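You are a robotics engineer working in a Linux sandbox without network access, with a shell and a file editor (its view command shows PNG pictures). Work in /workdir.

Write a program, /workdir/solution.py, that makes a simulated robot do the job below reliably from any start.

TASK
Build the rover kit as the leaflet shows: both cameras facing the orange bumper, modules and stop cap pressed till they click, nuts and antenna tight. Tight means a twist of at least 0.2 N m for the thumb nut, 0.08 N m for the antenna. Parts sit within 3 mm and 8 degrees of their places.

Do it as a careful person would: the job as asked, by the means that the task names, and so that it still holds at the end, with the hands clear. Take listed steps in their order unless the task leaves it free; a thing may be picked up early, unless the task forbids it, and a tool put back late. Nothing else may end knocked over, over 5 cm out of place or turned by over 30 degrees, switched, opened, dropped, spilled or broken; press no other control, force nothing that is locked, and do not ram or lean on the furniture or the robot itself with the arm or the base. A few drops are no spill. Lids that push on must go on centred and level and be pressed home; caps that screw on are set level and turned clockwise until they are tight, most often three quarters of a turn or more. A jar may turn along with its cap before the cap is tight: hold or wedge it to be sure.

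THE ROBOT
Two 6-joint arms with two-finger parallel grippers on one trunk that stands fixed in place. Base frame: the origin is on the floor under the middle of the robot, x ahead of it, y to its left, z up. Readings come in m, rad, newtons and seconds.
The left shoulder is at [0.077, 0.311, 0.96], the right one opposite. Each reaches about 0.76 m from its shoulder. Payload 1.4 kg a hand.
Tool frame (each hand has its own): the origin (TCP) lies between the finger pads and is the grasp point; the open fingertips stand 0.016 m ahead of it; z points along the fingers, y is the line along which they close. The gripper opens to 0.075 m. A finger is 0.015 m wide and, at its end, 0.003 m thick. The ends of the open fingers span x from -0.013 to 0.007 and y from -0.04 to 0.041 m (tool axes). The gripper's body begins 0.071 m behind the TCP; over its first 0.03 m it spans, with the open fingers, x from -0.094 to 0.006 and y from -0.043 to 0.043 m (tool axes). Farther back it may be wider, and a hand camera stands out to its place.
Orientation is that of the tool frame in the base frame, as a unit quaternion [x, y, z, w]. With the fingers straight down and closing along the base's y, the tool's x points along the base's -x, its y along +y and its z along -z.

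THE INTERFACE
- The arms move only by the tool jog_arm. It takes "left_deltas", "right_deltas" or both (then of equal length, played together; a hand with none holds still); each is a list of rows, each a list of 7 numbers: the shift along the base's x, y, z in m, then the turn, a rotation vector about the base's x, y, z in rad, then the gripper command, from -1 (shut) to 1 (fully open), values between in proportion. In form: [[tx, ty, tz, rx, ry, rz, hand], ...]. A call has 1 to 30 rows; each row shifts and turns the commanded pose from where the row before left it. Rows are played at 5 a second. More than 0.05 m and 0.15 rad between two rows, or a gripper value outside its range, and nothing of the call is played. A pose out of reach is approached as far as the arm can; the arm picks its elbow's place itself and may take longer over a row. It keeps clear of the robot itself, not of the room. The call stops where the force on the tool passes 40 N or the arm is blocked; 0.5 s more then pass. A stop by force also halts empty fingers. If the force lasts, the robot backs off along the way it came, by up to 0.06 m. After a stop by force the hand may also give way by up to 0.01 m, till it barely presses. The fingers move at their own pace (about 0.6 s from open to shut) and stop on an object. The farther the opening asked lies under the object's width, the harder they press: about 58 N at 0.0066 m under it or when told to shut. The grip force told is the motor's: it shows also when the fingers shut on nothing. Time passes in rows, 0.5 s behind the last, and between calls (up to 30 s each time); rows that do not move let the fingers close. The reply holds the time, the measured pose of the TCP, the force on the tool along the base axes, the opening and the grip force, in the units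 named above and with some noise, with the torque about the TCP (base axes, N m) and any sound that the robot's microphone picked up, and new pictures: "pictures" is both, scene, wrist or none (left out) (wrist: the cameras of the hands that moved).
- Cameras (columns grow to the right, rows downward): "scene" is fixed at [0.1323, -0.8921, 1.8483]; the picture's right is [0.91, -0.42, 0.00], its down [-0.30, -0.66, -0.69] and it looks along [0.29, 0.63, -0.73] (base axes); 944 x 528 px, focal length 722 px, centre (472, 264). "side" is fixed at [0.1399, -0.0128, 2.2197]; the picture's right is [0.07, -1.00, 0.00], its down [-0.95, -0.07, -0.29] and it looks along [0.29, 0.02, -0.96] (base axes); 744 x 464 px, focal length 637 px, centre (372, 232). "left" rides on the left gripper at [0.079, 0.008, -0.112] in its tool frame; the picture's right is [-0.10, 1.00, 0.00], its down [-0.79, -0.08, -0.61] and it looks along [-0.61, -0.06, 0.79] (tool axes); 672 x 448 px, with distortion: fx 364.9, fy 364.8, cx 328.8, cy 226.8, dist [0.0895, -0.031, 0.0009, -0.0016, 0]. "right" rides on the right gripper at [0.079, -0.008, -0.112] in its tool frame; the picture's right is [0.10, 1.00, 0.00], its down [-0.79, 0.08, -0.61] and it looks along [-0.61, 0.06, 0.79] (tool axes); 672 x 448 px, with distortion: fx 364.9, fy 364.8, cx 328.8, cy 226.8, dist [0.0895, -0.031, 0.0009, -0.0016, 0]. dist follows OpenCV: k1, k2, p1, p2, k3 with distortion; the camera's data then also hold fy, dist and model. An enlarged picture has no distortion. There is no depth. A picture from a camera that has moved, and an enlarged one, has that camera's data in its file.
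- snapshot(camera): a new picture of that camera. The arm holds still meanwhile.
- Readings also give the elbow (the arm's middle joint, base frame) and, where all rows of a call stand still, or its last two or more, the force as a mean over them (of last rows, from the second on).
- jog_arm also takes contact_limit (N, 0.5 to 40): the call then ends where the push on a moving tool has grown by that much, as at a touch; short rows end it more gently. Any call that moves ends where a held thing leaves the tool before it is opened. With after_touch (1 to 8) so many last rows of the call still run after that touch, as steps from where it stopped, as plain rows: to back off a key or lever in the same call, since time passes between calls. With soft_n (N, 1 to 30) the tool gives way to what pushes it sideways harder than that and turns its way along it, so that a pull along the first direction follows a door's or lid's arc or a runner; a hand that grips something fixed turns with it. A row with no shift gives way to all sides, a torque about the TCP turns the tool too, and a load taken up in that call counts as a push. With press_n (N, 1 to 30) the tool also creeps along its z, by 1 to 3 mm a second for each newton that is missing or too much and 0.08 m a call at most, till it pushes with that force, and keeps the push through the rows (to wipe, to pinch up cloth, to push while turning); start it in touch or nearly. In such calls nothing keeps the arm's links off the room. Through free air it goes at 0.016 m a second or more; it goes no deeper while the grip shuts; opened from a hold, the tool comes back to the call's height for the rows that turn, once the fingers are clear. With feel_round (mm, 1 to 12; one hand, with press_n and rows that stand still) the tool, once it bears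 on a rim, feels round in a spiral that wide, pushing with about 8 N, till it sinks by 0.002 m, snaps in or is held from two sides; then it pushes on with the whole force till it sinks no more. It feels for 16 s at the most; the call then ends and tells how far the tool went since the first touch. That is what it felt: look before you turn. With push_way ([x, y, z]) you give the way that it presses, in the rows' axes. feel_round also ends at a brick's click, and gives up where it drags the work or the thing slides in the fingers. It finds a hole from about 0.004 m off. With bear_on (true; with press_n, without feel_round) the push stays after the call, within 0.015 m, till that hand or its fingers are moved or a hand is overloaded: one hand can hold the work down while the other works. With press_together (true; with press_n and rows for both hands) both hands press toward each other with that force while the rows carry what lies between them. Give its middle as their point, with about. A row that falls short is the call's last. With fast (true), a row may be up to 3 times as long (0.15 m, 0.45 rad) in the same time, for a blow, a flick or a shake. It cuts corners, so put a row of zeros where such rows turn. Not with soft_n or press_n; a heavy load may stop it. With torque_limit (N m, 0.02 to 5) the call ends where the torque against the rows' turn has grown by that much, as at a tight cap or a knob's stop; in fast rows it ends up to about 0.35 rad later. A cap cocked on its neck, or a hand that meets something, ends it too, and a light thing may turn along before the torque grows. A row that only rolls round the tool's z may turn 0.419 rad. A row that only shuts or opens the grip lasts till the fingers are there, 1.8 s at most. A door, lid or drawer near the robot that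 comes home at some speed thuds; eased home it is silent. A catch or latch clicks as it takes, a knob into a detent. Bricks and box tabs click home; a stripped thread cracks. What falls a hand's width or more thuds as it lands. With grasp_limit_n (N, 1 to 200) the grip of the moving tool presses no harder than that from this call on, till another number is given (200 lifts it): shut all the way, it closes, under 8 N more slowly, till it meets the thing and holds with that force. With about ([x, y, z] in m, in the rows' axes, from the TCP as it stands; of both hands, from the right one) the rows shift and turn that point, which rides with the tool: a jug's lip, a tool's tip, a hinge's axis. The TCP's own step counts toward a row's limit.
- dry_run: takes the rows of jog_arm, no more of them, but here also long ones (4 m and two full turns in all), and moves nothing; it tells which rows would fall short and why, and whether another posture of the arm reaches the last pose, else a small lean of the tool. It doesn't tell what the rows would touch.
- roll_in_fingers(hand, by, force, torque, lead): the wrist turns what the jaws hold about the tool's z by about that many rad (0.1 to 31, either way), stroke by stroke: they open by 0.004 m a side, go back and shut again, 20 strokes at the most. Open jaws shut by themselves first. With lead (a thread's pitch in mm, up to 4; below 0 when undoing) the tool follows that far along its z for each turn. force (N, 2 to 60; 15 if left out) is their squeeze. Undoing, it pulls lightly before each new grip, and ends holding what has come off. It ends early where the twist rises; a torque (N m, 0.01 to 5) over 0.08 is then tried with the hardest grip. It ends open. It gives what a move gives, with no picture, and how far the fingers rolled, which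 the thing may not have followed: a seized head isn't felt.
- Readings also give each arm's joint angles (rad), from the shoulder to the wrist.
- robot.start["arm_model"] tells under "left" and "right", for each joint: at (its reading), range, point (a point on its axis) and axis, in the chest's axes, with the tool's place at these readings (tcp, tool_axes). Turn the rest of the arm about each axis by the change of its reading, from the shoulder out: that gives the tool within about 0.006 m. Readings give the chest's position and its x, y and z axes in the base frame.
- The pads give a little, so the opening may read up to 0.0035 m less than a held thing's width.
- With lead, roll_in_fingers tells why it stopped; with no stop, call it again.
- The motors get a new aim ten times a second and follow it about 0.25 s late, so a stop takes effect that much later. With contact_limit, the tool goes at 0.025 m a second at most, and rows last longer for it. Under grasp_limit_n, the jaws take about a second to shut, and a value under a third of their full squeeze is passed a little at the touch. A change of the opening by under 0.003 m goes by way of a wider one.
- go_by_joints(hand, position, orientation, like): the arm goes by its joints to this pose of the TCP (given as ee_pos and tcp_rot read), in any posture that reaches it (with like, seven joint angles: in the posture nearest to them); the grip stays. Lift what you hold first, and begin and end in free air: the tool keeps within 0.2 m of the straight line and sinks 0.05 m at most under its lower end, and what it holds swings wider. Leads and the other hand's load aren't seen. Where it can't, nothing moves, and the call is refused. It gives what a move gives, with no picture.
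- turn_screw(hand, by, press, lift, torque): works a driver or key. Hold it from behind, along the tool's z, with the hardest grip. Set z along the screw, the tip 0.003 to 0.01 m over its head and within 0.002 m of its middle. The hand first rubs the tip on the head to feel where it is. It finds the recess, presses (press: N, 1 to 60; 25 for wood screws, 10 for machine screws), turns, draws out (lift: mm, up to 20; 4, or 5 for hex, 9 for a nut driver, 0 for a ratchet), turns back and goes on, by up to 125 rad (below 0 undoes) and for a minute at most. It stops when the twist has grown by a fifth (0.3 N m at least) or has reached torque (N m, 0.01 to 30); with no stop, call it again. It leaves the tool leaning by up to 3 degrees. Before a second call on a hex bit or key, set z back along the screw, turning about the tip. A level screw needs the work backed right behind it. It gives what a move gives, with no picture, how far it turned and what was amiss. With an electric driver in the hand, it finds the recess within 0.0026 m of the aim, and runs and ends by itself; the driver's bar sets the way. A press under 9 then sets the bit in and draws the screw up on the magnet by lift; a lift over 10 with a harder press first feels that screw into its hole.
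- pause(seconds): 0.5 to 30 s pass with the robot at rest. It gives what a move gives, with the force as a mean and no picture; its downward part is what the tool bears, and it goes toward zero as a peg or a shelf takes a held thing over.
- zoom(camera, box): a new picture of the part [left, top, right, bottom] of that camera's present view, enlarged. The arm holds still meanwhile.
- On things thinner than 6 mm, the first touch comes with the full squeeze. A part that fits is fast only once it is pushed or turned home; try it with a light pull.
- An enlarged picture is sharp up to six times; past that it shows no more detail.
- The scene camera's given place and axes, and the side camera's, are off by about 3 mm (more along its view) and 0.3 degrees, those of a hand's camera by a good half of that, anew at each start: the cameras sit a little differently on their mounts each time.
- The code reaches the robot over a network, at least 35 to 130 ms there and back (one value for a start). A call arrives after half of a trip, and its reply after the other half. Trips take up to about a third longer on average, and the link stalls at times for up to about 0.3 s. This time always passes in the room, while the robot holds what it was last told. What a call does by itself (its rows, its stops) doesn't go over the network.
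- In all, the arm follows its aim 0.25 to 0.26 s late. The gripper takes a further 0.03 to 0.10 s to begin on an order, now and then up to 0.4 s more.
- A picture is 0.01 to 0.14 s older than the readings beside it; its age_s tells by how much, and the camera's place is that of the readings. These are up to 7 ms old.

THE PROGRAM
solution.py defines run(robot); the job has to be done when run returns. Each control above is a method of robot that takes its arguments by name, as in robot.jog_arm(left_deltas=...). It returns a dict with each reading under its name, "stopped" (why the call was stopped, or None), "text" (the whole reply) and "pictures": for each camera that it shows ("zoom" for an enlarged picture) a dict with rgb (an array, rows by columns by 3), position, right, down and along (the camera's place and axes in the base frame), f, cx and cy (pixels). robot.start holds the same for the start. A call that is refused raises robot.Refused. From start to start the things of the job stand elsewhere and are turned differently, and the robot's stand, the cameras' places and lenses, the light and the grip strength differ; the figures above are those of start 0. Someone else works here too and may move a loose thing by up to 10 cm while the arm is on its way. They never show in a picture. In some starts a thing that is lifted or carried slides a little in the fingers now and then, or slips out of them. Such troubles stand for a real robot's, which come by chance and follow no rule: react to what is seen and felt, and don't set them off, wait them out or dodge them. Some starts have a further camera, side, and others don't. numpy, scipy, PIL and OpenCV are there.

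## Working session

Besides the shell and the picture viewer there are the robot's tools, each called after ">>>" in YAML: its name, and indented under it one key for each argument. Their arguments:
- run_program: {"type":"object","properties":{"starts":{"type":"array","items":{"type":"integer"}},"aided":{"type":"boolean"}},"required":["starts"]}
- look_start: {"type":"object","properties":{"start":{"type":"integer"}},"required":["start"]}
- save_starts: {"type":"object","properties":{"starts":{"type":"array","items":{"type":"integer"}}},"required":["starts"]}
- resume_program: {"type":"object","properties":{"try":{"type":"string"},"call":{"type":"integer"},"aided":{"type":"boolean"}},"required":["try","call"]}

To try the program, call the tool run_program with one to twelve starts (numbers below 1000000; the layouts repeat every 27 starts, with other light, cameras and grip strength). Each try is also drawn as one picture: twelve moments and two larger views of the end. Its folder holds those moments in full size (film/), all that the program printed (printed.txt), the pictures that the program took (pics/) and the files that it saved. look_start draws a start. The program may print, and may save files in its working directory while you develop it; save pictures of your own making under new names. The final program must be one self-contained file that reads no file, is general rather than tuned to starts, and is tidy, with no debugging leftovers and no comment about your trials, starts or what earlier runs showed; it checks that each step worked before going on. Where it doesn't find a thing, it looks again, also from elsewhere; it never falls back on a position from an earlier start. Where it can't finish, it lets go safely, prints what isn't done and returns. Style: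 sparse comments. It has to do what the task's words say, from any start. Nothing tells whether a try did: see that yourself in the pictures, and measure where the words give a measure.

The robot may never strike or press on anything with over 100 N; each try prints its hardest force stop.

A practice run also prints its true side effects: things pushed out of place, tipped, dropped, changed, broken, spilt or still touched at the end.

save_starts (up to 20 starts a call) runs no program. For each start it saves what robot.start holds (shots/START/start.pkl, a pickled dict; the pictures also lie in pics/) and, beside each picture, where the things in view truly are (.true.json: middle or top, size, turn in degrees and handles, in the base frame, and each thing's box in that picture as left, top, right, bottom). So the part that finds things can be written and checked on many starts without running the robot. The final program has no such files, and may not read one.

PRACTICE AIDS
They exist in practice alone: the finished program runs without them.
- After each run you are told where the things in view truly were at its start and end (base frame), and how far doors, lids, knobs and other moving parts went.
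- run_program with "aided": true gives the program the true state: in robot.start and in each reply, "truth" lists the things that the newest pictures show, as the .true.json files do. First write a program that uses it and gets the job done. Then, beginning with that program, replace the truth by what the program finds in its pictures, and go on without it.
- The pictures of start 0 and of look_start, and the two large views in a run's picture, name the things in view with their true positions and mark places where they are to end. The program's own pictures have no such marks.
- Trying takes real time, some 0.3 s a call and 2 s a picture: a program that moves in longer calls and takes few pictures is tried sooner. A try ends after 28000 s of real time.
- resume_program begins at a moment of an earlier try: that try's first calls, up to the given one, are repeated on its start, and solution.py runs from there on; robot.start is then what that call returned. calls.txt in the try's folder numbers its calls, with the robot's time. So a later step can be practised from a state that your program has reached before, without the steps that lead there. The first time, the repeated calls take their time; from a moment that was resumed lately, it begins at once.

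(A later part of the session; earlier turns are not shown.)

>>> run_program:
  starts: [45,47,50,52,51,53,58,72,74,77,86,64]

```text
start 45: the program ran to its end; ended at 236 s after 189 calls; force stops 0; side effects: none; picture: runs/028_start45/film.png
truly, at the start (base frame, m): rover base middle [0.641, 0.06, 0.82], turned -90.0 degrees; short spacer middle [0.45, 0.22, 0.766], turned -87.0 degrees; long spacer middle [0.458, 0.085, 0.773], turned -87.0 degrees; short spacer middle [0.453, 0.175, 0.766], turned -87.0 degrees; long spacer middle [0.46, 0.04, 0.773], turned -87.0 degrees; short spacer middle [0.455, 0.13, 0.766], turned -87.0 degrees; long spacer middle [0.463, -0.005, 0.773], turned -87.0 degrees; plywood deck middle [0.668, 0.268, 0.764], turned -90.0 degrees; top deck middle [0.675, -0.18, 0.767], turned -85.0 degrees; rover battery middle [0.535, 0.247, 0.753], turned -96.0 degrees; rover computer middle [0.646, 0.421, 0.753], turned -72.0 degrees; camera mast middle [0.468, -0.103, 0.799], turned -87.0 degrees; motor driver middle [0.532, 0.337, 0.752], turned -111.0 degrees; stereo camera middle [0.447, -0.253, 0.753], turned -68.0 degrees; thumb nut middle [0.447, -0.374, 0.748], turned 155.0 degrees; thumb nut middle [0.502, -0.359, 0.748], turned -166.0 degrees
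truly, at the end (base frame, m): rover base middle [0.595, 0.038, 0.82], turned -113.0 degrees; short spacer middle [0.45, 0.22, 0.766], turned -87.0 degrees; long spacer middle [0.457, 0.085, 0.773], turned -87.0 degrees; short spacer middle [0.452, 0.175, 0.766], turned -87.0 degrees; long spacer middle [0.459, 0.04, 0.773], turned -87.0 degrees; short spacer middle [0.455, 0.13, 0.766], turned -87.0 degrees; long spacer middle [0.461, -0.005, 0.773], turned -87.0 degrees; plywood deck middle [0.668, 0.268, 0.764], turned -90.0 degrees; top deck middle [0.675, -0.18, 0.767], turned -85.0 degrees; rover battery middle [0.563, 0.051, 0.803], turned -113.0 degrees; rover computer middle [0.618, 0.419, 0.753], turned -55.0 degrees; camera mast middle [0.466, -0.102, 0.799], turned -87.0 degrees; motor driver middle [0.622, 0.026, 0.803], turned -113.0 degrees; stereo camera middle [0.447, -0.253, 0.753], turned -68.0 degrees; thumb nut middle [0.447, -0.374, 0.748], turned 155.0 degrees; thumb nut middle [0.502, -0.359, 0.748], turned -166.0 degrees
 l move n 1 err 1.2 1.3 0.6 0.2 -0.4 -0.1 w 64.0 e -49
170/204     l move n 1 err 1.1 0.8 0.8 0.1 -0.2 0.1 w 64.0 e -49
171/205     l move n 3 err 0.2 0.3 1.8 0.1 -0.2 0.1 w 64.0 e -47
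172/207     l grip w 49.1 50.5
173/208     l move n 4 err 0.1 -0.3 0.2 -0.1 0.1 0.1 w 49.1 e -48
173/208 > SET_DOWN
178/217   track v[177, 178] x1 all 0.71 base 0.65/352 compu 0.83/198 | moved 0.6 -0.6 -0.3 0.1 -0.3 0.2 | off 0.5 -1.0 22.2 0.1 -0.4 0.3
179/219     l move n 4 err 1.7 0.8 1.0 0.0 -0.3 0.1 w 49.1 e -49
180/220     l move n 3 err 0.9 0.7 -0.5 0.1 -0.2 0.0 push [ 0.  0. -1.] F [-2.5, -1.0, 1.2] M [-0.04, -0.08, 0.02] w 49.1 e -49
181/221     l move n 2 err 0.0 0.0 0.0 0.0 -0.0 0.0 push [ 0.   0.  -0.4] F [-3.0, -1.9, 2.2] M [0.0, -0.06, -0.01] w 49.1 e -49
182/222     l grip w 74.1 0.1
183/224     l move n 4 err -0.2 0.2 -0.4 -0.0 0.1 -0.1 w 74.1 e -52
183/224 ELBOW -52 l move/rise
The rover is built.
185/234 ==== checkpoint end
189/236 wall {'jog_arm': 289, 'pause': 36, 'zoom': 102} cpu 28

start 47: the program ran to its end; ended at 249 s after 190 calls; force stops 0; side effects: none; picture: runs/028_start47/film.png
truly, at the start (base frame, m): rover base middle [0.676, 0.052, 0.82], turned -89.0 degrees; short spacer middle [0.445, 0.181, 0.766], turned -86.0 degrees; long spacer middle [0.455, 0.046, 0.773], turned -86.0 degrees; short spacer middle [0.449, 0.136, 0.766], turned -86.0 degrees; long spacer middle [0.458, 0.002, 0.773], turned -86.0 degrees; short spacer middle [0.452, 0.091, 0.766], turned -86.0 degrees; long spacer middle [0.462, -0.043, 0.773], turned -86.0 degrees; plywood deck middle [0.678, 0.265, 0.764], turned -90.0 degrees; top deck middle [0.686, -0.196, 0.767], turned -83.0 degrees; rover battery middle [0.514, 0.332, 0.753], turned -84.0 degrees; rover computer middle [0.734, 0.416, 0.753], turned -88.0 degrees; camera mast middle [0.469, -0.141, 0.799], turned -86.0 degrees; motor driver middle [0.455, 0.4, 0.752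], turned -80.0 degrees; stereo camera middle [0.463, -0.243, 0.753], turned -98.0 degrees; thumb nut middle [0.438, -0.33, 0.748], turned 175.0 degrees; thumb nut middle [0.517, -0.296, 0.748], turned -162.0 degrees
truly, at the end (base frame, m): rover base middle [0.588, 0.045, 0.82], turned -114.0 degrees; short spacer middle [0.445, 0.181, 0.766], turned -86.0 degrees; long spacer middle [0.455, 0.046, 0.773], turned -86.0 degrees; short spacer middle [0.449, 0.136, 0.766], turned -86.0 degrees; long spacer middle [0.458, 0.001, 0.773], turned -86.0 degrees; short spacer middle [0.452, 0.091, 0.766], turned -86.0 degrees; long spacer middle [0.461, -0.043, 0.773], turned -86.0 degrees; plywood deck middle [0.678, 0.265, 0.764], turned -90.0 degrees; top deck middle [0.686, -0.196, 0.767], turned -83.0 degrees; rover battery middle [0.557, 0.059, 0.803], turned -114.0 degrees; rover computer middle [0.667, 0.414, 0.753], turned -75.0 degrees; camera mast middle [0.468, -0.142, 0.799], turned -84.0 degrees; motor driver middle [0.616, 0.032, 0.803], turned -114.0 degrees; stereo camera middle [0.463, -0.243, 0.753], turned -98.0 degrees; thumb nut middle [0.438, -0.33, 0.748], turned 175.0 degrees; thumb nut middle [0.517, -0.296, 0.748], turned -162.0 degrees
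-36
174/228   track v[174] x1 all 0.81 compu 0.85/137 | moved 1.3 1.4 -0.0 0.0 -0.0 0.0
174/228 PLAN computer 0.10 0.1s
174/228 > DRAG
177/231   track v[177] x1 all 0.80 compu 0.83/136 | moved 0.0 0.1 -0.0 -0.0 -0.0 -0.1
178/233     l move n 3 err -0.1 0.1 -0.0 0.0 0.1 0.0 w 40.9 e -46
179/234     l move n 3 err -0.6 -0.0 -2.3 -0.0 0.1 -0.0 push [ 0  0 -4] F [-4.4, -0.5, 4.1] M [0.05, -0.11, 0.0] w 40.9 e -46
180/237     l move n 10 err -22.8 -2.1 -25.0 -0.6 5.4 -0.2 push [-2.5 -0.2 -4. ] F [-3.0, 0.2, 1.4] M [-0.01, -0.17, -0.06] w 40.9 e -6
181/238     l move n 2 err 0.5 0.1 0.5 0.0 -0.1 0.0 push [0 0 0] F [0.4, 0.5, -0.8] M [0.0, -0.01, 0.0] w 40.9 e -6
182/240     l move n 6 err 0.7 0.2 1.3 0.1 -0.2 0.0 w 40.9 e -7
184/241   track v[184] x4 all 0.28 compu 0.16/147 | moved 0.0 0.0 0.0 0.0 0.0 0.0
184/241 FAILED the computer is not where it was
184/241 ELBOW -50 l move/drag
The rover is built.
186/248 ==== checkpoint end
190/249 wall {'jog_arm': 236, 'pause': 38, 'zoom': 93} cpu 30

start 50: the program ran to its end; ended at 244 s after 197 calls; force stops 0; side effects: none; picture: runs/028_start50/film.png
truly, at the start (base frame, m): rover base middle [0.666, 0.032, 0.82], turned -83.0 degrees; short spacer middle [0.473, 0.236, 0.766], turned -87.0 degrees; long spacer middle [0.479, 0.101, 0.773], turned -87.0 degrees; short spacer middle [0.475, 0.191, 0.766], turned -87.0 degrees; long spacer middle [0.481, 0.056, 0.773], turned -87.0 degrees; short spacer middle [0.477, 0.146, 0.766], turned -87.0 degrees; long spacer middle [0.483, 0.011, 0.773], turned -87.0 degrees; plywood deck middle [0.705, 0.26, 0.764], turned -90.0 degrees; top deck middle [0.672, -0.196, 0.767], turned -89.0 degrees; rover battery middle [0.464, 0.338, 0.753], turned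 -87.0 degrees; rover computer middle [0.743, 0.415, 0.753], turned -88.0 degrees; camera mast middle [0.488, -0.086, 0.799], turned -87.0 degrees; motor driver middle [0.53, 0.406, 0.752], turned -120.0 degrees; stereo camera middle [0.468, -0.248, 0.753], turned -101.0 degrees; thumb nut middle [0.457, -0.373, 0.748], turned 151.0 degrees; thumb nut middle [0.52, -0.314, 0.748], turned 174.0 degrees
truly, at the end (base frame, m): rover base middle [0.617, 0.033, 0.82], turned -111.0 degrees; short spacer middle [0.473, 0.236, 0.766], turned -88.0 degrees; long spacer middle [0.479, 0.101, 0.773], turned -88.0 degrees; short spacer middle [0.475, 0.191, 0.766], turned -88.0 degrees; long spacer middle [0.481, 0.056, 0.773], turned -88.0 degrees; short spacer middle [0.477, 0.146, 0.766], turned -88.0 degrees; long spacer middle [0.482, 0.011, 0.773], turned -87.0 degrees; plywood deck middle [0.705, 0.26, 0.764], turned -90.0 degrees; top deck middle [0.672, -0.196, 0.767], turned -89.0 degrees; rover battery middle [0.584, 0.045, 0.803], turned -111.0 degrees; rover computer middle [0.608, 0.39, 0.753], turned -58.0 degrees; camera mast middle [0.486, -0.086, 0.799], turned -87.0 degrees; motor driver middle [0.645, 0.022, 0.803], turned -111.0 degrees; stereo camera middle [0.468, -0.248, 0.753], turned -101.0 degrees; thumb nut middle [0.457, -0.373, 0.748], turned 151.0 degrees; thumb nut middle [0.52, -0.314, 0.748], turned 174.0 degrees
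 err -0.6 1.3 -3.1 -0.2 -0.0 0.4 w 64.2 e -36
175/211     l move n 1 err 0.5 2.8 1.8 0.2 -0.1 0.1 w 64.2 e -38
176/212     l move n 1 err 0.8 -0.5 0.7 -0.0 -0.2 -0.1 w 64.2 e -37
177/214     l grip w 48.8 55.7
178/215     l move n 4 err 0.8 -0.6 0.2 0.0 -0.1 0.1 w 48.8 e -39
178/215 > SET_DOWN
185/227   track v[184, 185] x1 all 0.72 base 0.63/231 compu 0.82/210 | moved 0.2 -1.3 0.4 0.2 -0.3 -0.1 | off 0.4 -2.0 24.8 0.2 -0.4 -0.5
186/229     l move n 4 err -0.9 -1.6 -0.8 -0.2 0.4 -0.0 w 48.8 e -38
187/230     l move n 3 err -0.1 0.2 -0.8 -0.0 -0.3 -0.1 push [ 0.  0. -1.] F [-5.2, -1.5, 1.2] M [0.07, -0.03, 0.05] w 48.8 e -38
188/231     l move n 2 err 0.1 0.3 0.1 0.1 -0.1 -0.1 push [ 0.   0.  -0.4] F [-2.0, -2.0, 1.5] M [0.08, 0.06, 0.05] w 48.8 e -38
189/232     l grip w 66.8 0.0
190/233     l move n 4 err 1.7 1.1 -0.9 -0.0 0.1 -0.1 w 66.8 e -41
190/233 ELBOW -49 l move/drag
The rover is built.
193/243 ==== checkpoint end
197/244 wall {'jog_arm': 238, 'pause': 42, 'zoom': 112} cpu 27

start 52: the program ran to its end; ended at 250 s after 189 calls; force stops 0; side effects: none; picture: runs/028_start52/film.png
truly, at the start (base frame, m): rover base middle [0.621, 0.044, 0.82], turned -87.0 degrees; short spacer middle [0.473, 0.193, 0.766], turned -92.0 degrees; long spacer middle [0.469, 0.058, 0.773], turned -92.0 degrees; short spacer middle [0.471, 0.148, 0.766], turned -92.0 degrees; long spacer middle [0.467, 0.013, 0.773], turned -92.0 degrees; short spacer middle [0.47, 0.103, 0.766], turned -92.0 degrees; long spacer middle [0.466, -0.032, 0.773], turned -92.0 degrees; plywood deck middle [0.641, 0.261, 0.764], turned -87.0 degrees; top deck middle [0.659, -0.191, 0.767], turned -88.0 degrees; rover battery middle [0.488, 0.34, 0.753], turned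 -73.0 degrees; rover computer middle [0.72, 0.43, 0.753], turned -93.0 degrees; camera mast middle [0.463, -0.13, 0.799], turned -92.0 degrees; motor driver middle [0.543, 0.432, 0.752], turned -111.0 degrees; stereo camera middle [0.45, -0.234, 0.753], turned -79.0 degrees; thumb nut middle [0.459, -0.371, 0.748], turned 180.0 degrees; thumb nut middle [0.453, -0.318, 0.748], turned -146.0 degrees
truly, at the end (base frame, m): rover base middle [0.604, 0.039, 0.82], turned -112.0 degrees; short spacer middle [0.472, 0.193, 0.766], turned -92.0 degrees; long spacer middle [0.468, 0.058, 0.773], turned -92.0 degrees; short spacer middle [0.471, 0.148, 0.766], turned -92.0 degrees; long spacer middle [0.467, 0.013, 0.773], turned -92.0 degrees; short spacer middle [0.47, 0.103, 0.766], turned -92.0 degrees; long spacer middle [0.466, -0.032, 0.773], turned -92.0 degrees; plywood deck middle [0.641, 0.261, 0.764], turned -87.0 degrees; top deck middle [0.659, -0.191, 0.767], turned -88.0 degrees; rover battery middle [0.571, 0.051, 0.803], turned -112.0 degrees; rover computer middle [0.57, 0.401, 0.753], turned -58.0 degrees; camera mast middle [0.463, -0.131, 0.799], turned -92.0 degrees; motor driver middle [0.631, 0.028, 0.803], turned -111.0 degrees; stereo camera middle [0.45, -0.234, 0.753], turned -79.0 degrees; thumb nut middle [0.459, -0.371, 0.748], turned 180.0 degrees; thumb nut middle [0.453, -0.318, 0.748], turned -146.0 degrees
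 | moved -0.0 0.1 0.0 -0.0 -0.0 0.0
169/223     l move n 3 err 0.6 -0.4 0.3 -0.0 -0.0 -0.2 w 64.2 e -25
170/224     l move n 3 err -0.2 0.1 -0.9 -0.2 0.2 0.1 w 64.2 e -25
171/226     l grip w 49.1 54.1
172/227     l move n 4 err 0.8 0.4 -0.7 0.1 -0.2 0.0 w 49.1 e -26
172/227 > SET_DOWN
178/233   track v[177, 178] x1 all 0.72 base 0.59/180 long  0.47/33 compu 0.82/221 | moved -0.3 -0.0 0.1 0.3 -0.3 0.0 | off -0.4 0.5 23.6 0.4 -0.2 0.1
179/235     l move n 4 err -0.0 -0.3 0.9 0.1 -0.1 -0.1 w 49.1 e -25
180/237     l move n 3 err -0.4 0.2 -0.3 -0.1 -0.1 0.0 push [ 0.  0. -1.] F [-1.5, -1.2, 2.0] M [0.16, 0.07, 0.06] w 49.1 e -25
181/238     l move n 2 err 0.0 -0.0 0.2 0.0 -0.1 0.1 push [ 0.   0.  -0.4] F [1.1, 0.7, 3.0] M [0.19, 0.1, 0.03] w 49.1 e -25
182/239     l grip w 66.8 0.1
183/240     l move n 4 err 0.4 -0.1 -0.2 -0.1 0.0 -0.0 w 66.8 e -26
183/240 ELBOW -45 l move/drag
The rover is built.
185/248 ==== checkpoint end
189/250 wall {'jog_arm': 231, 'pause': 38, 'zoom': 111} cpu 26

start 51: the program ran to its end; ended at 235 s after 180 calls; force stops 0; side effects: none; picture: runs/028_start51/film.png
truly, at the start (base frame, m): rover base middle [0.643, 0.044, 0.82], turned -97.0 degrees; short spacer middle [0.475, 0.189, 0.766], turned -92.0 degrees; long spacer middle [0.47, 0.054, 0.773], turned -92.0 degrees; short spacer middle [0.473, 0.144, 0.766], turned -92.0 degrees; long spacer middle [0.468, 0.009, 0.773], turned -92.0 degrees; short spacer middle [0.471, 0.099, 0.766], turned -92.0 degrees; long spacer middle [0.466, -0.035, 0.773], turned -92.0 degrees; plywood deck middle [0.693, 0.269, 0.764], turned -92.0 degrees; top deck middle [0.669, -0.184, 0.767], turned -89.0 degrees; rover battery middle [0.483, 0.271, 0.753], turned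 -93.0 degrees; rover computer middle [0.643, 0.427, 0.753], turned -92.0 degrees; camera mast middle [0.463, -0.133, 0.799], turned -92.0 degrees; motor driver middle [0.477, 0.388, 0.752], turned -92.0 degrees; stereo camera middle [0.456, -0.244, 0.753], turned -80.0 degrees; thumb nut middle [0.484, -0.342, 0.748], turned -171.0 degrees; thumb nut middle [0.541, -0.351, 0.748], turned 179.0 degrees
truly, at the end (base frame, m): rover base middle [0.601, 0.04, 0.82], turned -113.0 degrees; short spacer middle [0.475, 0.189, 0.766], turned -93.0 degrees; long spacer middle [0.468, 0.054, 0.773], turned -93.0 degrees; short spacer middle [0.472, 0.144, 0.766], turned -93.0 degrees; long spacer middle [0.466, 0.009, 0.773], turned -93.0 degrees; short spacer middle [0.47, 0.099, 0.766], turned -93.0 degrees; long spacer middle [0.464, -0.036, 0.773], turned -93.0 degrees; plywood deck middle [0.693, 0.269, 0.764], turned -92.0 degrees; top deck middle [0.669, -0.184, 0.767], turned -89.0 degrees; rover battery middle [0.569, 0.053, 0.803], turned -113.0 degrees; rover computer middle [0.616, 0.398, 0.753], turned -61.0 degrees; camera mast middle [0.458, -0.134, 0.799], turned -93.0 degrees; motor driver middle [0.629, 0.028, 0.803], turned -112.0 degrees; stereo camera middle [0.456, -0.244, 0.753], turned -80.0 degrees; thumb nut middle [0.484, -0.342, 0.748], turned -171.0 degrees; thumb nut middle [0.541, -0.351, 0.748], turned 179.0 degrees
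u 0.71/81 | moved 0.2 0.3 -0.0 -0.0 -0.0 0.0
159/202     l move n 2 err -0.4 0.5 0.5 0.1 0.0 -0.0 w 63.7 e -53
160/204     l move n 3 err 0.4 -0.3 -1.5 -0.1 0.0 -0.1 w 63.7 e -53
161/205     l grip w 49.6 60.0
162/207     l move n 4 err 0.4 0.2 -0.0 -0.1 0.1 0.1 w 49.6 e -54
162/207 > SET_DOWN
168/214   track v[167, 168] x1 all 0.73 base 0.66/264 compu 0.81/163 | moved 0.4 0.1 -0.5 0.1 -0.3 0.2 | off 1.6 0.3 25.1 0.4 -0.7 -0.0
169/216     l move n 4 err 1.2 0.5 2.3 0.1 -0.6 -0.1 w 49.6 e -53
170/217     l move n 3 err 1.7 1.7 0.0 0.4 -0.3 0.1 push [ 0.  0. -1.] F [8.1, 4.0, -1.1] M [-0.04, 0.01, -0.04] w 49.6 e -54
171/218     l move n 2 err -0.0 0.0 -0.9 -0.1 0.3 -0.0 push [ 0.   0.  -0.4] F [-4.6, -1.3, 0.9] M [-0.02, -0.07, 0.0] w 49.6 e -55
172/219     l grip w 58.4 0.0
173/221     l move n 4 err -1.3 0.7 0.4 0.0 0.3 -0.0 w 58.4 e -55
173/221 ELBOW -55 l release/set_down
The rover is built.
176/233 ==== checkpoint end
180/234 wall {'jog_arm': 232, 'pause': 44, 'zoom': 108} cpu 26

start 53: the program ran to its end; ended at 273 s after 195 calls; force stops 0; side effects: none; picture: runs/028_start53/film.png
truly, at the start (base frame, m): rover base middle [0.644, -0.048, 0.82], turned -91.0 degrees; short spacer middle [0.457, 0.075, 0.766], turned -91.0 degrees; long spacer middle [0.455, -0.06, 0.773], turned -91.0 degrees; short spacer middle [0.456, 0.03, 0.766], turned -91.0 degrees; long spacer middle [0.455, -0.105, 0.773], turned -91.0 degrees; short spacer middle [0.456, -0.015, 0.766], turned -91.0 degrees; long spacer middle [0.454, -0.15, 0.773], turned -91.0 degrees; plywood deck middle [0.664, 0.17, 0.764], turned -94.0 degrees; top deck middle [0.662, -0.261, 0.767], turned -91.0 degrees; rover battery middle [0.464, 0.208, 0.753], turned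 -119.0 degrees; rover computer middle [0.614, 0.327, 0.753], turned -103.0 degrees; camera mast middle [0.453, -0.248, 0.799], turned -91.0 degrees; motor driver middle [0.481, 0.298, 0.752], turned -83.0 degrees; stereo camera middle [0.514, -0.199, 0.753], turned -88.0 degrees; thumb nut middle [0.44, -0.435, 0.748], turned 146.0 degrees; thumb nut middle [0.446, -0.357, 0.748], turned -176.0 degrees
truly, at the end (base frame, m): rover base middle [0.589, -0.031, 0.82], turned -112.0 degrees; short spacer middle [0.457, 0.075, 0.766], turned -91.0 degrees; long spacer middle [0.455, -0.06, 0.773], turned -91.0 degrees; short spacer middle [0.456, 0.03, 0.766], turned -91.0 degrees; long spacer middle [0.454, -0.105, 0.773], turned -91.0 degrees; short spacer middle [0.456, -0.015, 0.766], turned -91.0 degrees; long spacer middle [0.454, -0.15, 0.773], turned -91.0 degrees; plywood deck middle [0.665, 0.168, 0.764], turned -94.0 degrees; top deck middle [0.662, -0.261, 0.767], turned -91.0 degrees; rover battery middle [0.557, -0.017, 0.803], turned -112.0 degrees; rover computer middle [0.573, 0.305, 0.753], turned -76.0 degrees; camera mast middle [0.452, -0.248, 0.799], turned -89.0 degrees; motor driver middle [0.617, -0.042, 0.803], turned -113.0 degrees; stereo camera middle [0.514, -0.199, 0.753], turned -88.0 degrees; thumb nut middle [0.44, -0.435, 0.748], turned 146.0 degrees; thumb nut middle [0.446, -0.357, 0.748], turned -176.0 degrees
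 0.76/92 | moved -0.1 -0.9 0.0 -0.0 -0.0 0.3
175/241     l move n 3 err 0.5 0.3 -0.7 -0.0 0.0 -0.2 w 64.0 e -27
176/243     l move n 3 err -0.6 0.2 1.5 -0.0 -0.2 -0.0 w 64.0 e -25
177/244     l grip w 49.0 57.9
178/246     l move n 4 err 1.1 0.2 -0.3 0.0 0.0 -0.0 w 49.0 e -27
178/246 > SET_DOWN
183/254   track v[182, 183] x1 all 0.74 base 0.70/224 compu 0.80/220 | moved -1.4 -0.5 -0.3 0.0 -0.3 -0.1 | off -1.3 -0.4 22.0 0.1 -0.3 0.0
184/256     l move n 4 err 2.4 -0.1 2.4 0.1 -0.4 -0.0 w 49.0 e -27
185/257     l move n 3 err -0.9 -0.1 -1.0 -0.0 0.1 -0.3 push [ 0.  0. -1.] F [-1.9, -0.6, 1.2] M [0.11, -0.04, 0.02] w 49.0 e -26
186/258     l move n 2 err 0.2 0.1 0.0 0.0 -0.1 0.0 push [ 0.   0.  -0.4] F [0.0, -0.4, 1.9] M [0.09, 0.05, -0.03] w 49.0 e -26
187/260     l grip w 66.8 0.1
188/261     l move n 4 err 0.2 0.3 -0.8 -0.0 0.1 -0.1 w 66.8 e -28
188/261 ELBOW -33 l move/rise
The rover is built.
191/271 ==== checkpoint end
195/272 wall {'jog_arm': 299, 'pause': 47, 'zoom': 114} cpu 34

start 58: the program ran to its end; ended at 212 s after 162 calls; force stops 0; side effects: none; picture: runs/028_start58/film.png
truly, at the start (base frame, m): rover base middle [0.638, 0.04, 0.82], turned -91.0 degrees; short spacer middle [0.463, 0.202, 0.766], turned -88.0 degrees; long spacer middle [0.468, 0.067, 0.773], turned -88.0 degrees; short spacer middle [0.465, 0.157, 0.766], turned -88.0 degrees; long spacer middle [0.47, 0.022, 0.773], turned -88.0 degrees; short spacer middle [0.467, 0.112, 0.766], turned -88.0 degrees; long spacer middle [0.472, -0.023, 0.773], turned -88.0 degrees; plywood deck middle [0.633, 0.265, 0.764], turned -90.0 degrees; top deck middle [0.674, -0.203, 0.767], turned -85.0 degrees; rover battery middle [0.473, 0.29, 0.753], turned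 -102.0 degrees; rover computer middle [0.706, 0.431, 0.753], turned -103.0 degrees; camera mast middle [0.476, -0.121, 0.799], turned -88.0 degrees; motor driver middle [0.464, 0.419, 0.752], turned -86.0 degrees; stereo camera middle [0.442, -0.261, 0.753], turned -79.0 degrees; thumb nut middle [0.446, -0.357, 0.748], turned -164.0 degrees; thumb nut middle [0.515, -0.353, 0.748], turned 159.0 degrees
truly, at the end (base frame, m): rover base middle [0.602, 0.033, 0.82], turned -114.0 degrees; short spacer middle [0.463, 0.202, 0.766], turned -88.0 degrees; long spacer middle [0.467, 0.067, 0.773], turned -88.0 degrees; short spacer middle [0.464, 0.157, 0.766], turned -88.0 degrees; long spacer middle [0.469, 0.022, 0.773], turned -88.0 degrees; short spacer middle [0.466, 0.112, 0.766], turned -88.0 degrees; long spacer middle [0.471, -0.023, 0.773], turned -88.0 degrees; plywood deck middle [0.633, 0.265, 0.764], turned -90.0 degrees; top deck middle [0.674, -0.203, 0.767], turned -85.0 degrees; rover battery middle [0.57, 0.047, 0.803], turned -114.0 degrees; rover computer middle [0.584, 0.411, 0.753], turned -86.0 degrees; camera mast middle [0.475, -0.121, 0.799], turned -88.0 degrees; motor driver middle [0.629, 0.021, 0.803], turned -114.0 degrees; stereo camera middle [0.442, -0.261, 0.753], turned -79.0 degrees; thumb nut middle [0.446, -0.357, 0.748], turned -164.0 degrees; thumb nut middle [0.515, -0.353, 0.748], turned 159.0 degrees
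 -0.6 0.0 -0.6 0.1
146/184 ELBOW -9 l move/rise
146/184 ==== checkpoint 6 computer
146/184 PLAN computer 0.10 0.1s
146/184 > DRAG
149/194   track v[149] x1 all 0.77 compu 0.77/123 | moved -1.4 -0.0 -0.0 0.0 -0.0 0.6
150/196     l move n 3 err -0.8 -0.4 0.9 -0.2 -0.0 -0.4 w 40.9 e -41
151/197     l move n 3 err 0.1 1.0 -0.8 0.0 -0.1 0.1 push [ 0  0 -4] F [5.3, 1.1, 4.2] M [-0.03, 0.07, 0.01] w 40.9 e -42
152/201     l move n 16 err -30.2 -4.4 -23.0 -1.0 7.0 -0.7 push [-2.4 -0.5 -4. ] F [-0.3, 1.7, -2.1] M [-0.07, -0.15, -0.09] w 40.9 e 21
153/202     l move n 2 err -0.9 -0.1 -0.1 0.0 0.1 0.2 push [0 0 0] F [-0.1, 0.6, -0.8] M [0.01, -0.06, 0.01] w 40.9 e 21
154/204     l move n 6 err 0.2 -0.2 1.1 -0.0 -0.1 -0.0 w 40.9 e 19
156/205   track v[156] x4 all 0.35 compu 0.22/140 | moved 0.0 0.0 0.0 0.0 0.0 0.0
156/205 FAILED the computer is not where it was
156/205 ELBOW -42 l drag/g
The rover is built.
158/210 ==== checkpoint end
162/212 wall {'jog_arm': 225, 'pause': 35, 'zoom': 99} cpu 24

start 72: the program ran to its end; ended at 237 s after 182 calls; force stops 0; side effects: none; picture: runs/028_start72/film.png
truly, at the start (base frame, m): rover base middle [0.641, 0.06, 0.82], turned -90.0 degrees; short spacer middle [0.45, 0.22, 0.766], turned -87.0 degrees; long spacer middle [0.458, 0.085, 0.773], turned -87.0 degrees; short spacer middle [0.453, 0.175, 0.766], turned -87.0 degrees; long spacer middle [0.46, 0.04, 0.773], turned -87.0 degrees; short spacer middle [0.455, 0.13, 0.766], turned -87.0 degrees; long spacer middle [0.463, -0.005, 0.773], turned -87.0 degrees; plywood deck middle [0.668, 0.268, 0.764], turned -90.0 degrees; top deck middle [0.675, -0.18, 0.767], turned -85.0 degrees; rover battery middle [0.535, 0.247, 0.753], turned -96.0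 degrees; rover computer middle [0.646, 0.421, 0.753], turned -72.0 degrees; camera mast middle [0.468, -0.103, 0.799], turned -87.0 degrees; motor driver middle [0.532, 0.337, 0.752], turned -111.0 degrees; stereo camera middle [0.447, -0.253, 0.753], turned -68.0 degrees; thumb nut middle [0.447, -0.374, 0.748], turned 155.0 degrees; thumb nut middle [0.502, -0.359, 0.748], turned -166.0 degrees
truly, at the end (base frame, m): rover base middle [0.591, 0.048, 0.82], turned -115.0 degrees; short spacer middle [0.45, 0.22, 0.766], turned -87.0 degrees; long spacer middle [0.457, 0.085, 0.773], turned -87.0 degrees; short spacer middle [0.453, 0.175, 0.766], turned -87.0 degrees; long spacer middle [0.46, 0.04, 0.773], turned -87.0 degrees; short spacer middle [0.455, 0.13, 0.766], turned -87.0 degrees; long spacer middle [0.462, -0.005, 0.773], turned -87.0 degrees; plywood deck middle [0.668, 0.268, 0.764], turned -90.0 degrees; top deck middle [0.675, -0.18, 0.767], turned -85.0 degrees; rover battery middle [0.56, 0.063, 0.803], turned -116.0 degrees; rover computer middle [0.613, 0.416, 0.753], turned -54.0 degrees; camera mast middle [0.467, -0.102, 0.799], turned -88.0 degrees; motor driver middle [0.618, 0.035, 0.803], turned -116.0 degrees; stereo camera middle [0.447, -0.253, 0.753], turned -68.0 degrees; thumb nut middle [0.447, -0.374, 0.748], turned 155.0 degrees; thumb nut middle [0.502, -0.359, 0.748], turned -166.0 degrees
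ve n 3 err -2.2 -0.4 -1.9 -0.1 0.3 -0.1 w 63.9 e -46
162/205     l move n 1 err 0.5 0.5 -1.4 -0.1 -0.1 0.2 w 63.9 e -46
163/206     l move n 3 err 0.1 -0.3 0.8 0.0 -0.2 -0.3 w 63.9 e -45
164/207     l grip w 49.3 50.7
165/209     l move n 4 err 1.4 0.0 0.5 0.0 -0.2 0.1 w 49.3 e -48
165/209 > SET_DOWN
171/218   track v[170, 171] x1 all 0.72 base 0.64/293 compu 0.81/210 | moved 0.4 0.4 -0.3 0.1 -0.5 0.1 | off 0.0 -0.1 21.3 0.1 -0.4 0.2
172/220     l move n 3 err 2.0 0.7 4.9 0.2 -0.6 0.2 w 49.3 e -46
173/221     l move n 3 err -0.5 0.1 0.6 -0.2 0.1 -0.2 push [ 0.  0. -1.] F [1.2, -0.2, 0.5] M [-0.01, 0.0, 0.03] w 49.3 e -47
174/222     l move n 2 err -0.1 0.0 -0.3 0.0 -0.1 -0.1 push [ 0.   0.  -0.4] F [0.9, 0.0, 0.6] M [0.03, -0.02, 0.03] w 49.3 e -47
175/223     l grip w 67.1 0.0
176/225     l move n 4 err -1.1 -0.2 -1.3 -0.1 0.2 -0.0 w 67.1 e -50
176/225 ELBOW -50 l move/rise
The rover is built.
178/235 ==== checkpoint end
182/236 wall {'jog_arm': 260, 'pause': 39, 'zoom': 106} cpu 24

start 74: the program ran to its end; ended at 258 s after 186 calls; force stops 2, the hardest at 40 N; side effects: none; picture: runs/028_start74/film.png
truly, at the start (base frame, m): rover base middle [0.676, 0.052, 0.82], turned -89.0 degrees; short spacer middle [0.445, 0.181, 0.766], turned -86.0 degrees; long spacer middle [0.455, 0.046, 0.773], turned -86.0 degrees; short spacer middle [0.449, 0.136, 0.766], turned -86.0 degrees; long spacer middle [0.458, 0.002, 0.773], turned -86.0 degrees; short spacer middle [0.452, 0.091, 0.766], turned -86.0 degrees; long spacer middle [0.462, -0.043, 0.773], turned -86.0 degrees; plywood deck middle [0.678, 0.265, 0.764], turned -90.0 degrees; top deck middle [0.686, -0.196, 0.767], turned -83.0 degrees; rover battery middle [0.514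, 0.332, 0.753], turned -84.0 degrees; rover computer middle [0.734, 0.416, 0.753], turned -88.0 degrees; camera mast middle [0.469, -0.141, 0.799], turned -86.0 degrees; motor driver middle [0.455, 0.4, 0.752], turned -80.0 degrees; stereo camera middle [0.463, -0.243, 0.753], turned -98.0 degrees; thumb nut middle [0.438, -0.33, 0.748], turned 175.0 degrees; thumb nut middle [0.517, -0.296, 0.748], turned -162.0 degrees
truly, at the end (base frame, m): rover base middle [0.587, 0.047, 0.82], turned -114.0 degrees; short spacer middle [0.445, 0.181, 0.766], turned -87.0 degrees; long spacer middle [0.453, 0.046, 0.773], turned -87.0 degrees; short spacer middle [0.448, 0.136, 0.766], turned -87.0 degrees; long spacer middle [0.455, 0.001, 0.773], turned -87.0 degrees; short spacer middle [0.45, 0.091, 0.766], turned -87.0 degrees; long spacer middle [0.458, -0.044, 0.773], turned -87.0 degrees; plywood deck middle [0.678, 0.265, 0.764], turned -90.0 degrees; top deck middle [0.686, -0.196, 0.767], turned -83.0 degrees; rover battery middle [0.555, 0.061, 0.803], turned -115.0 degrees; rover computer middle [0.725, 0.416, 0.765], turned -80.0 degrees; camera mast middle [0.463, -0.142, 0.799], turned -84.0 degrees; motor driver middle [0.614, 0.034, 0.803], turned -114.0 degrees; stereo camera middle [0.463, -0.243, 0.753], turned -98.0 degrees; thumb nut middle [0.438, -0.33, 0.748], turned 175.0 degrees; thumb nut middle [0.517, -0.296, 0.748], turned -162.0 degrees
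0.2 0.3 -0.0 -0.0 push [ 0  0 -4] F [8.7, 2.0, 3.2] M [-0.01, 0.08, 0.02] w 40.8 e -52
173/239    >> jog_arm [] stopped in row 7 (left hand): the force on the tool passed its limit at 40 N (the readings are from after the stop); the commanded pose is now the measured one
173/239     l move n 4 err -13.0 -1.3 -22.6 -0.5 4.8 0.1 push [-2.5 -0.4 -4. ] F [0.1, 0.0, 0.2] M [-0.01, -0.02, 0.0] w 40.8 e -37
174/240     l move n 2 err -1.1 -0.2 -1.0 -0.1 0.3 -0.0 push [0 0 0] F [0.5, -0.3, 0.4] M [0.0, -0.02, 0.0] w 40.8 e -37
175/242     l move n 6 err -2.2 -0.4 -1.2 -0.1 0.6 0.0 w 40.8 e -38
177/243   track v[177] x4 all 0.60 compu 0.59/115 | moved 20.7 3.6 0.0 -0.0 0.0 3.5
177/243 PLAN computer 0.10 0.1s
177/243 > DRAG
180/248   track v[180] x4 all 0.61 compu 0.56/127 | moved 20.6 3.1 -0.0 0.0 -0.0 -2.0
180/248 FAILED the computer is not where it was
180/248 ELBOW -53 l move/drag
The rover is built.
182/257 ==== checkpoint end
186/258 wall {'jog_arm': 246, 'pause': 43, 'zoom': 113} cpu 27

start 77: the program ran to its end; ended at 309 s after 251 calls; force stops 0; side effects: none; picture: runs/028_start77/film.png
truly, at the start (base frame, m): rover base middle [0.666, 0.032, 0.82], turned -83.0 degrees; short spacer middle [0.473, 0.236, 0.766], turned -87.0 degrees; long spacer middle [0.479, 0.101, 0.773], turned -87.0 degrees; short spacer middle [0.475, 0.191, 0.766], turned -87.0 degrees; long spacer middle [0.481, 0.056, 0.773], turned -87.0 degrees; short spacer middle [0.477, 0.146, 0.766], turned -87.0 degrees; long spacer middle [0.483, 0.011, 0.773], turned -87.0 degrees; plywood deck middle [0.705, 0.26, 0.764], turned -90.0 degrees; top deck middle [0.672, -0.196, 0.767], turned -89.0 degrees; rover battery middle [0.464, 0.338, 0.753], turned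 -87.0 degrees; rover computer middle [0.743, 0.415, 0.753], turned -88.0 degrees; camera mast middle [0.488, -0.086, 0.799], turned -87.0 degrees; motor driver middle [0.53, 0.406, 0.752], turned -120.0 degrees; stereo camera middle [0.468, -0.248, 0.753], turned -101.0 degrees; thumb nut middle [0.457, -0.373, 0.748], turned 151.0 degrees; thumb nut middle [0.52, -0.314, 0.748], turned 174.0 degrees
truly, at the end (base frame, m): rover base middle [0.618, 0.038, 0.82], turned -113.0 degrees; short spacer middle [0.473, 0.236, 0.766], turned -88.0 degrees; long spacer middle [0.478, 0.101, 0.773], turned -88.0 degrees; short spacer middle [0.475, 0.191, 0.766], turned -88.0 degrees; long spacer middle [0.48, 0.056, 0.773], turned -88.0 degrees; short spacer middle [0.476, 0.146, 0.766], turned -88.0 degrees; long spacer middle [0.482, 0.011, 0.773], turned -88.0 degrees; plywood deck middle [0.705, 0.26, 0.764], turned -90.0 degrees; top deck middle [0.672, -0.196, 0.767], turned -89.0 degrees; rover battery middle [0.586, 0.052, 0.803], turned -114.0 degrees; rover computer middle [0.608, 0.388, 0.753], turned -54.0 degrees; camera mast middle [0.486, -0.087, 0.799], turned -88.0 degrees; motor driver middle [0.646, 0.026, 0.803], turned -113.0 degrees; stereo camera middle [0.468, -0.248, 0.753], turned -101.0 degrees; thumb nut middle [0.457, -0.373, 0.748], turned 151.0 degrees; thumb nut middle [0.52, -0.314, 0.748], turned 174.0 degrees
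n 3 err 1.6 -0.0 1.6 0.2 -0.6 -0.2 w 64.2 e -29
230/275     l move n 1 err -1.1 -0.4 -0.5 -0.2 0.3 0.1 w 64.2 e -29
231/276     l move n 3 err -0.6 0.9 0.2 0.1 0.3 -0.1 w 64.2 e -29
232/278     l grip w 48.8 56.2
233/279     l move n 4 err -0.8 1.2 -1.7 -0.0 0.2 0.0 w 48.8 e -30
233/279 > SET_DOWN
239/291   track v[238, 239] x1 all 0.72 base 0.59/233 compu 0.82/199 | moved 0.1 -0.3 -0.1 0.3 -0.6 0.5 | off -1.1 0.2 20.8 0.3 -0.5 0.7
240/293     l move n 3 err 0.2 -0.6 0.1 -0.1 0.1 -0.1 w 48.8 e -31
241/294     l move n 3 err 0.0 0.3 -1.2 0.3 -0.1 -0.2 push [ 0.  0. -1.] F [-5.0, -1.3, -0.2] M [-0.02, -0.07, -0.01] w 48.8 e -30
242/295     l move n 2 err 0.1 0.1 0.2 0.0 -0.0 0.0 push [ 0.   0.  -0.4] F [-0.9, 0.0, 1.4] M [-0.01, -0.06, 0.02] w 48.8 e -30
243/296     l grip w 61.9 0.1
244/298     l move n 4 err 1.0 0.8 2.1 0.3 -0.3 0.0 w 61.9 e -32
244/298 ELBOW -53 l move/drag
The rover is built.
247/307 ==== checkpoint end
251/308 wall {'jog_arm': 248, 'pause': 47, 'zoom': 177} cpu 47

start 86: the program ran to its end; ended at 212 s after 164 calls; force stops 0; side effects: none; picture: runs/028_start86/film.png
truly, at the start (base frame, m): rover base middle [0.652, 0.033, 0.82], turned -84.0 degrees; short spacer middle [0.454, 0.219, 0.766], turned -85.0 degrees; long spacer middle [0.467, 0.084, 0.773], turned -85.0 degrees; short spacer middle [0.458, 0.174, 0.766], turned -85.0 degrees; long spacer middle [0.471, 0.04, 0.773], turned -85.0 degrees; short spacer middle [0.462, 0.129, 0.766], turned -85.0 degrees; long spacer middle [0.475, -0.005, 0.773], turned -85.0 degrees; plywood deck middle [0.666, 0.253, 0.764], turned -87.0 degrees; top deck middle [0.669, -0.191, 0.767], turned -95.0 degrees; rover battery middle [0.525, 0.328, 0.753], turned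 -82.0 degrees; rover computer middle [0.736, 0.42, 0.753], turned -112.0 degrees; camera mast middle [0.484, -0.103, 0.799], turned -85.0 degrees; motor driver middle [0.521, 0.434, 0.752], turned -79.0 degrees; stereo camera middle [0.443, -0.212, 0.753], turned -101.0 degrees; thumb nut middle [0.478, -0.358, 0.748], turned 164.0 degrees; thumb nut middle [0.53, -0.32, 0.748], turned 173.0 degrees
truly, at the end (base frame, m): rover base middle [0.605, 0.034, 0.82], turned -113.0 degrees; short spacer middle [0.454, 0.219, 0.766], turned -85.0 degrees; long spacer middle [0.465, 0.084, 0.773], turned -85.0 degrees; short spacer middle [0.458, 0.174, 0.766], turned -85.0 degrees; long spacer middle [0.469, 0.039, 0.773], turned -85.0 degrees; short spacer middle [0.461, 0.129, 0.766], turned -85.0 degrees; long spacer middle [0.473, -0.005, 0.773], turned -85.0 degrees; plywood deck middle [0.666, 0.253, 0.764], turned -87.0 degrees; top deck middle [0.669, -0.191, 0.767], turned -95.0 degrees; rover battery middle [0.573, 0.047, 0.803], turned -113.0 degrees; rover computer middle [0.618, 0.406, 0.753], turned -98.0 degrees; camera mast middle [0.481, -0.103, 0.799], turned -85.0 degrees; motor driver middle [0.633, 0.022, 0.803], turned -113.0 degrees; stereo camera middle [0.443, -0.212, 0.753], turned -101.0 degrees; thumb nut middle [0.478, -0.358, 0.748], turned 164.0 degrees; thumb nut middle [0.53, -0.32, 0.748], turned 173.0 degrees
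8/189   track v[148] x1 all 0.79 compu 0.81/110 | moved 2.6 0.8 -0.0 -0.0 -0.0 -1.4
148/189 PLAN computer 0.10 0.1s
148/189 > DRAG
151/193   track v[151] x1 all 0.73 compu 0.74/121 | moved -1.0 -0.5 -0.0 0.0 -0.0 1.0
152/195     l move n 4 err 0.1 -0.1 -0.1 -0.1 0.1 0.1 w 40.9 e -38
153/196     l move n 3 err -1.0 0.3 -1.1 0.2 0.4 0.0 push [ 0  0 -4] F [2.7, 1.2, 5.0] M [-0.02, 0.07, -0.06] w 40.9 e -38
154/200     l move n 17 err -26.8 -2.8 -22.0 -0.7 6.5 -0.5 push [-2.5 -0.4 -4. ] F [6.4, 0.6, -2.2] M [-0.04, 0.04, -0.04] w 40.9 e 26
155/201     l move n 2 err -1.0 -0.2 -0.7 -0.0 0.2 0.1 push [0 0 0] F [1.3, -0.3, 1.8] M [-0.12, 0.02, -0.03] w 40.9 e 26
156/203     l move n 6 err -0.4 -0.1 -0.2 -0.1 0.3 -0.0 w 40.9 e 24
158/204   track v[158] x4 all 0.23 compu 0.15/139 | moved 0.0 0.0 0.0 0.0 0.0 0.0
158/204 FAILED the computer is not where it was
158/204 ELBOW -48 l drag/g
The rover is built.
160/211 ==== checkpoint end
164/212 wall {'jog_arm': 197, 'pause': 36, 'zoom': 96} cpu 34

start 64: the program ran to its end; ended at 246 s after 176 calls; force stops 0; side effects: none; picture: runs/028_start64/film.png
truly, at the start (base frame, m): rover base middle [0.683, 0.042, 0.82], turned -97.0 degrees; short spacer middle [0.458, 0.201, 0.766], turned -84.0 degrees; long spacer middle [0.472, 0.066, 0.773], turned -84.0 degrees; short spacer middle [0.463, 0.156, 0.766], turned -84.0 degrees; long spacer middle [0.477, 0.022, 0.773], turned -84.0 degrees; short spacer middle [0.468, 0.111, 0.766], turned -84.0 degrees; long spacer middle [0.482, -0.023, 0.773], turned -84.0 degrees; plywood deck middle [0.68, 0.272, 0.764], turned -97.0 degrees; top deck middle [0.692, -0.188, 0.767], turned -99.0 degrees; rover battery middle [0.485, 0.292, 0.753], turned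 -119.0 degrees; rover computer middle [0.661, 0.433, 0.753], turned -86.0 degrees; camera mast middle [0.492, -0.121, 0.799], turned -84.0 degrees; motor driver middle [0.439, 0.377, 0.752], turned -93.0 degrees; stereo camera middle [0.465, -0.253, 0.753], turned -62.0 degrees; thumb nut middle [0.443, -0.346, 0.748], turned 147.0 degrees; thumb nut middle [0.534, -0.305, 0.748], turned -159.0 degrees
truly, at the end (base frame, m): rover base middle [0.609, 0.045, 0.82], turned -115.0 degrees; short spacer middle [0.458, 0.2, 0.766], turned -84.0 degrees; long spacer middle [0.471, 0.066, 0.773], turned -84.0 degrees; short spacer middle [0.462, 0.156, 0.766], turned -84.0 degrees; long spacer middle [0.476, 0.021, 0.773], turned -84.0 degrees; short spacer middle [0.467, 0.111, 0.766], turned -84.0 degrees; long spacer middle [0.48, -0.023, 0.773], turned -84.0 degrees; plywood deck middle [0.68, 0.272, 0.764], turned -97.0 degrees; top deck middle [0.692, -0.188, 0.767], turned -99.0 degrees; rover battery middle [0.577, 0.059, 0.803], turned -115.0 degrees; rover computer middle [0.617, 0.398, 0.753], turned -54.0 degrees; camera mast middle [0.491, -0.122, 0.799], turned -84.0 degrees; motor driver middle [0.636, 0.033, 0.803], turned -115.0 degrees; stereo camera middle [0.465, -0.253, 0.753], turned -62.0 degrees; thumb nut middle [0.443, -0.346, 0.748], turned 147.0 degrees; thumb nut middle [0.534, -0.305, 0.748], turned -159.0 degrees
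err -1.5 -0.8 -1.7 -0.0 -0.0 -0.3 w 63.9 e -47
155/210     l move n 1 err -0.2 -0.2 -0.6 -0.2 0.1 -0.0 w 63.9 e -48
156/211     l move n 3 err 0.2 0.0 0.5 -0.1 -0.2 0.0 w 63.9 e -47
157/213     l grip w 48.8 53.9
158/214     l move n 4 err 1.4 0.9 1.2 -0.1 0.1 0.1 w 48.8 e -50
158/214 > SET_DOWN
164/226   track v[163, 164] x1 all 0.68 base 0.60/343 compu 0.80/189 | moved -0.2 -1.3 -0.1 0.1 -0.4 -0.4 | off -0.1 -0.9 24.8 0.1 -0.3 -0.6
165/228     l move n 4 err -1.2 -0.6 -1.3 -0.2 0.3 0.2 w 48.8 e -47
166/229     l move n 3 err 1.9 1.2 -0.0 0.2 -0.5 0.1 push [ 0.  0. -1.] F [5.1, 2.1, 2.0] M [0.08, 0.11, -0.03] w 48.8 e -48
167/230     l move n 2 err 0.5 0.3 -0.5 0.0 0.1 -0.1 push [ 0.   0.  -0.4] F [-1.0, -1.5, 0.1] M [-0.02, -0.01, 0.02] w 48.8 e -49
168/231     l grip w 74.1 0.0
169/232     l move n 4 err 0.6 0.6 -0.2 0.0 -0.1 0.0 w 74.1 e -51
169/232 ELBOW -51 l move/rise
The rover is built.
172/244 ==== checkpoint end
176/245 wall {'jog_arm': 246, 'pause': 39, 'zoom': 100} cpu 23
```

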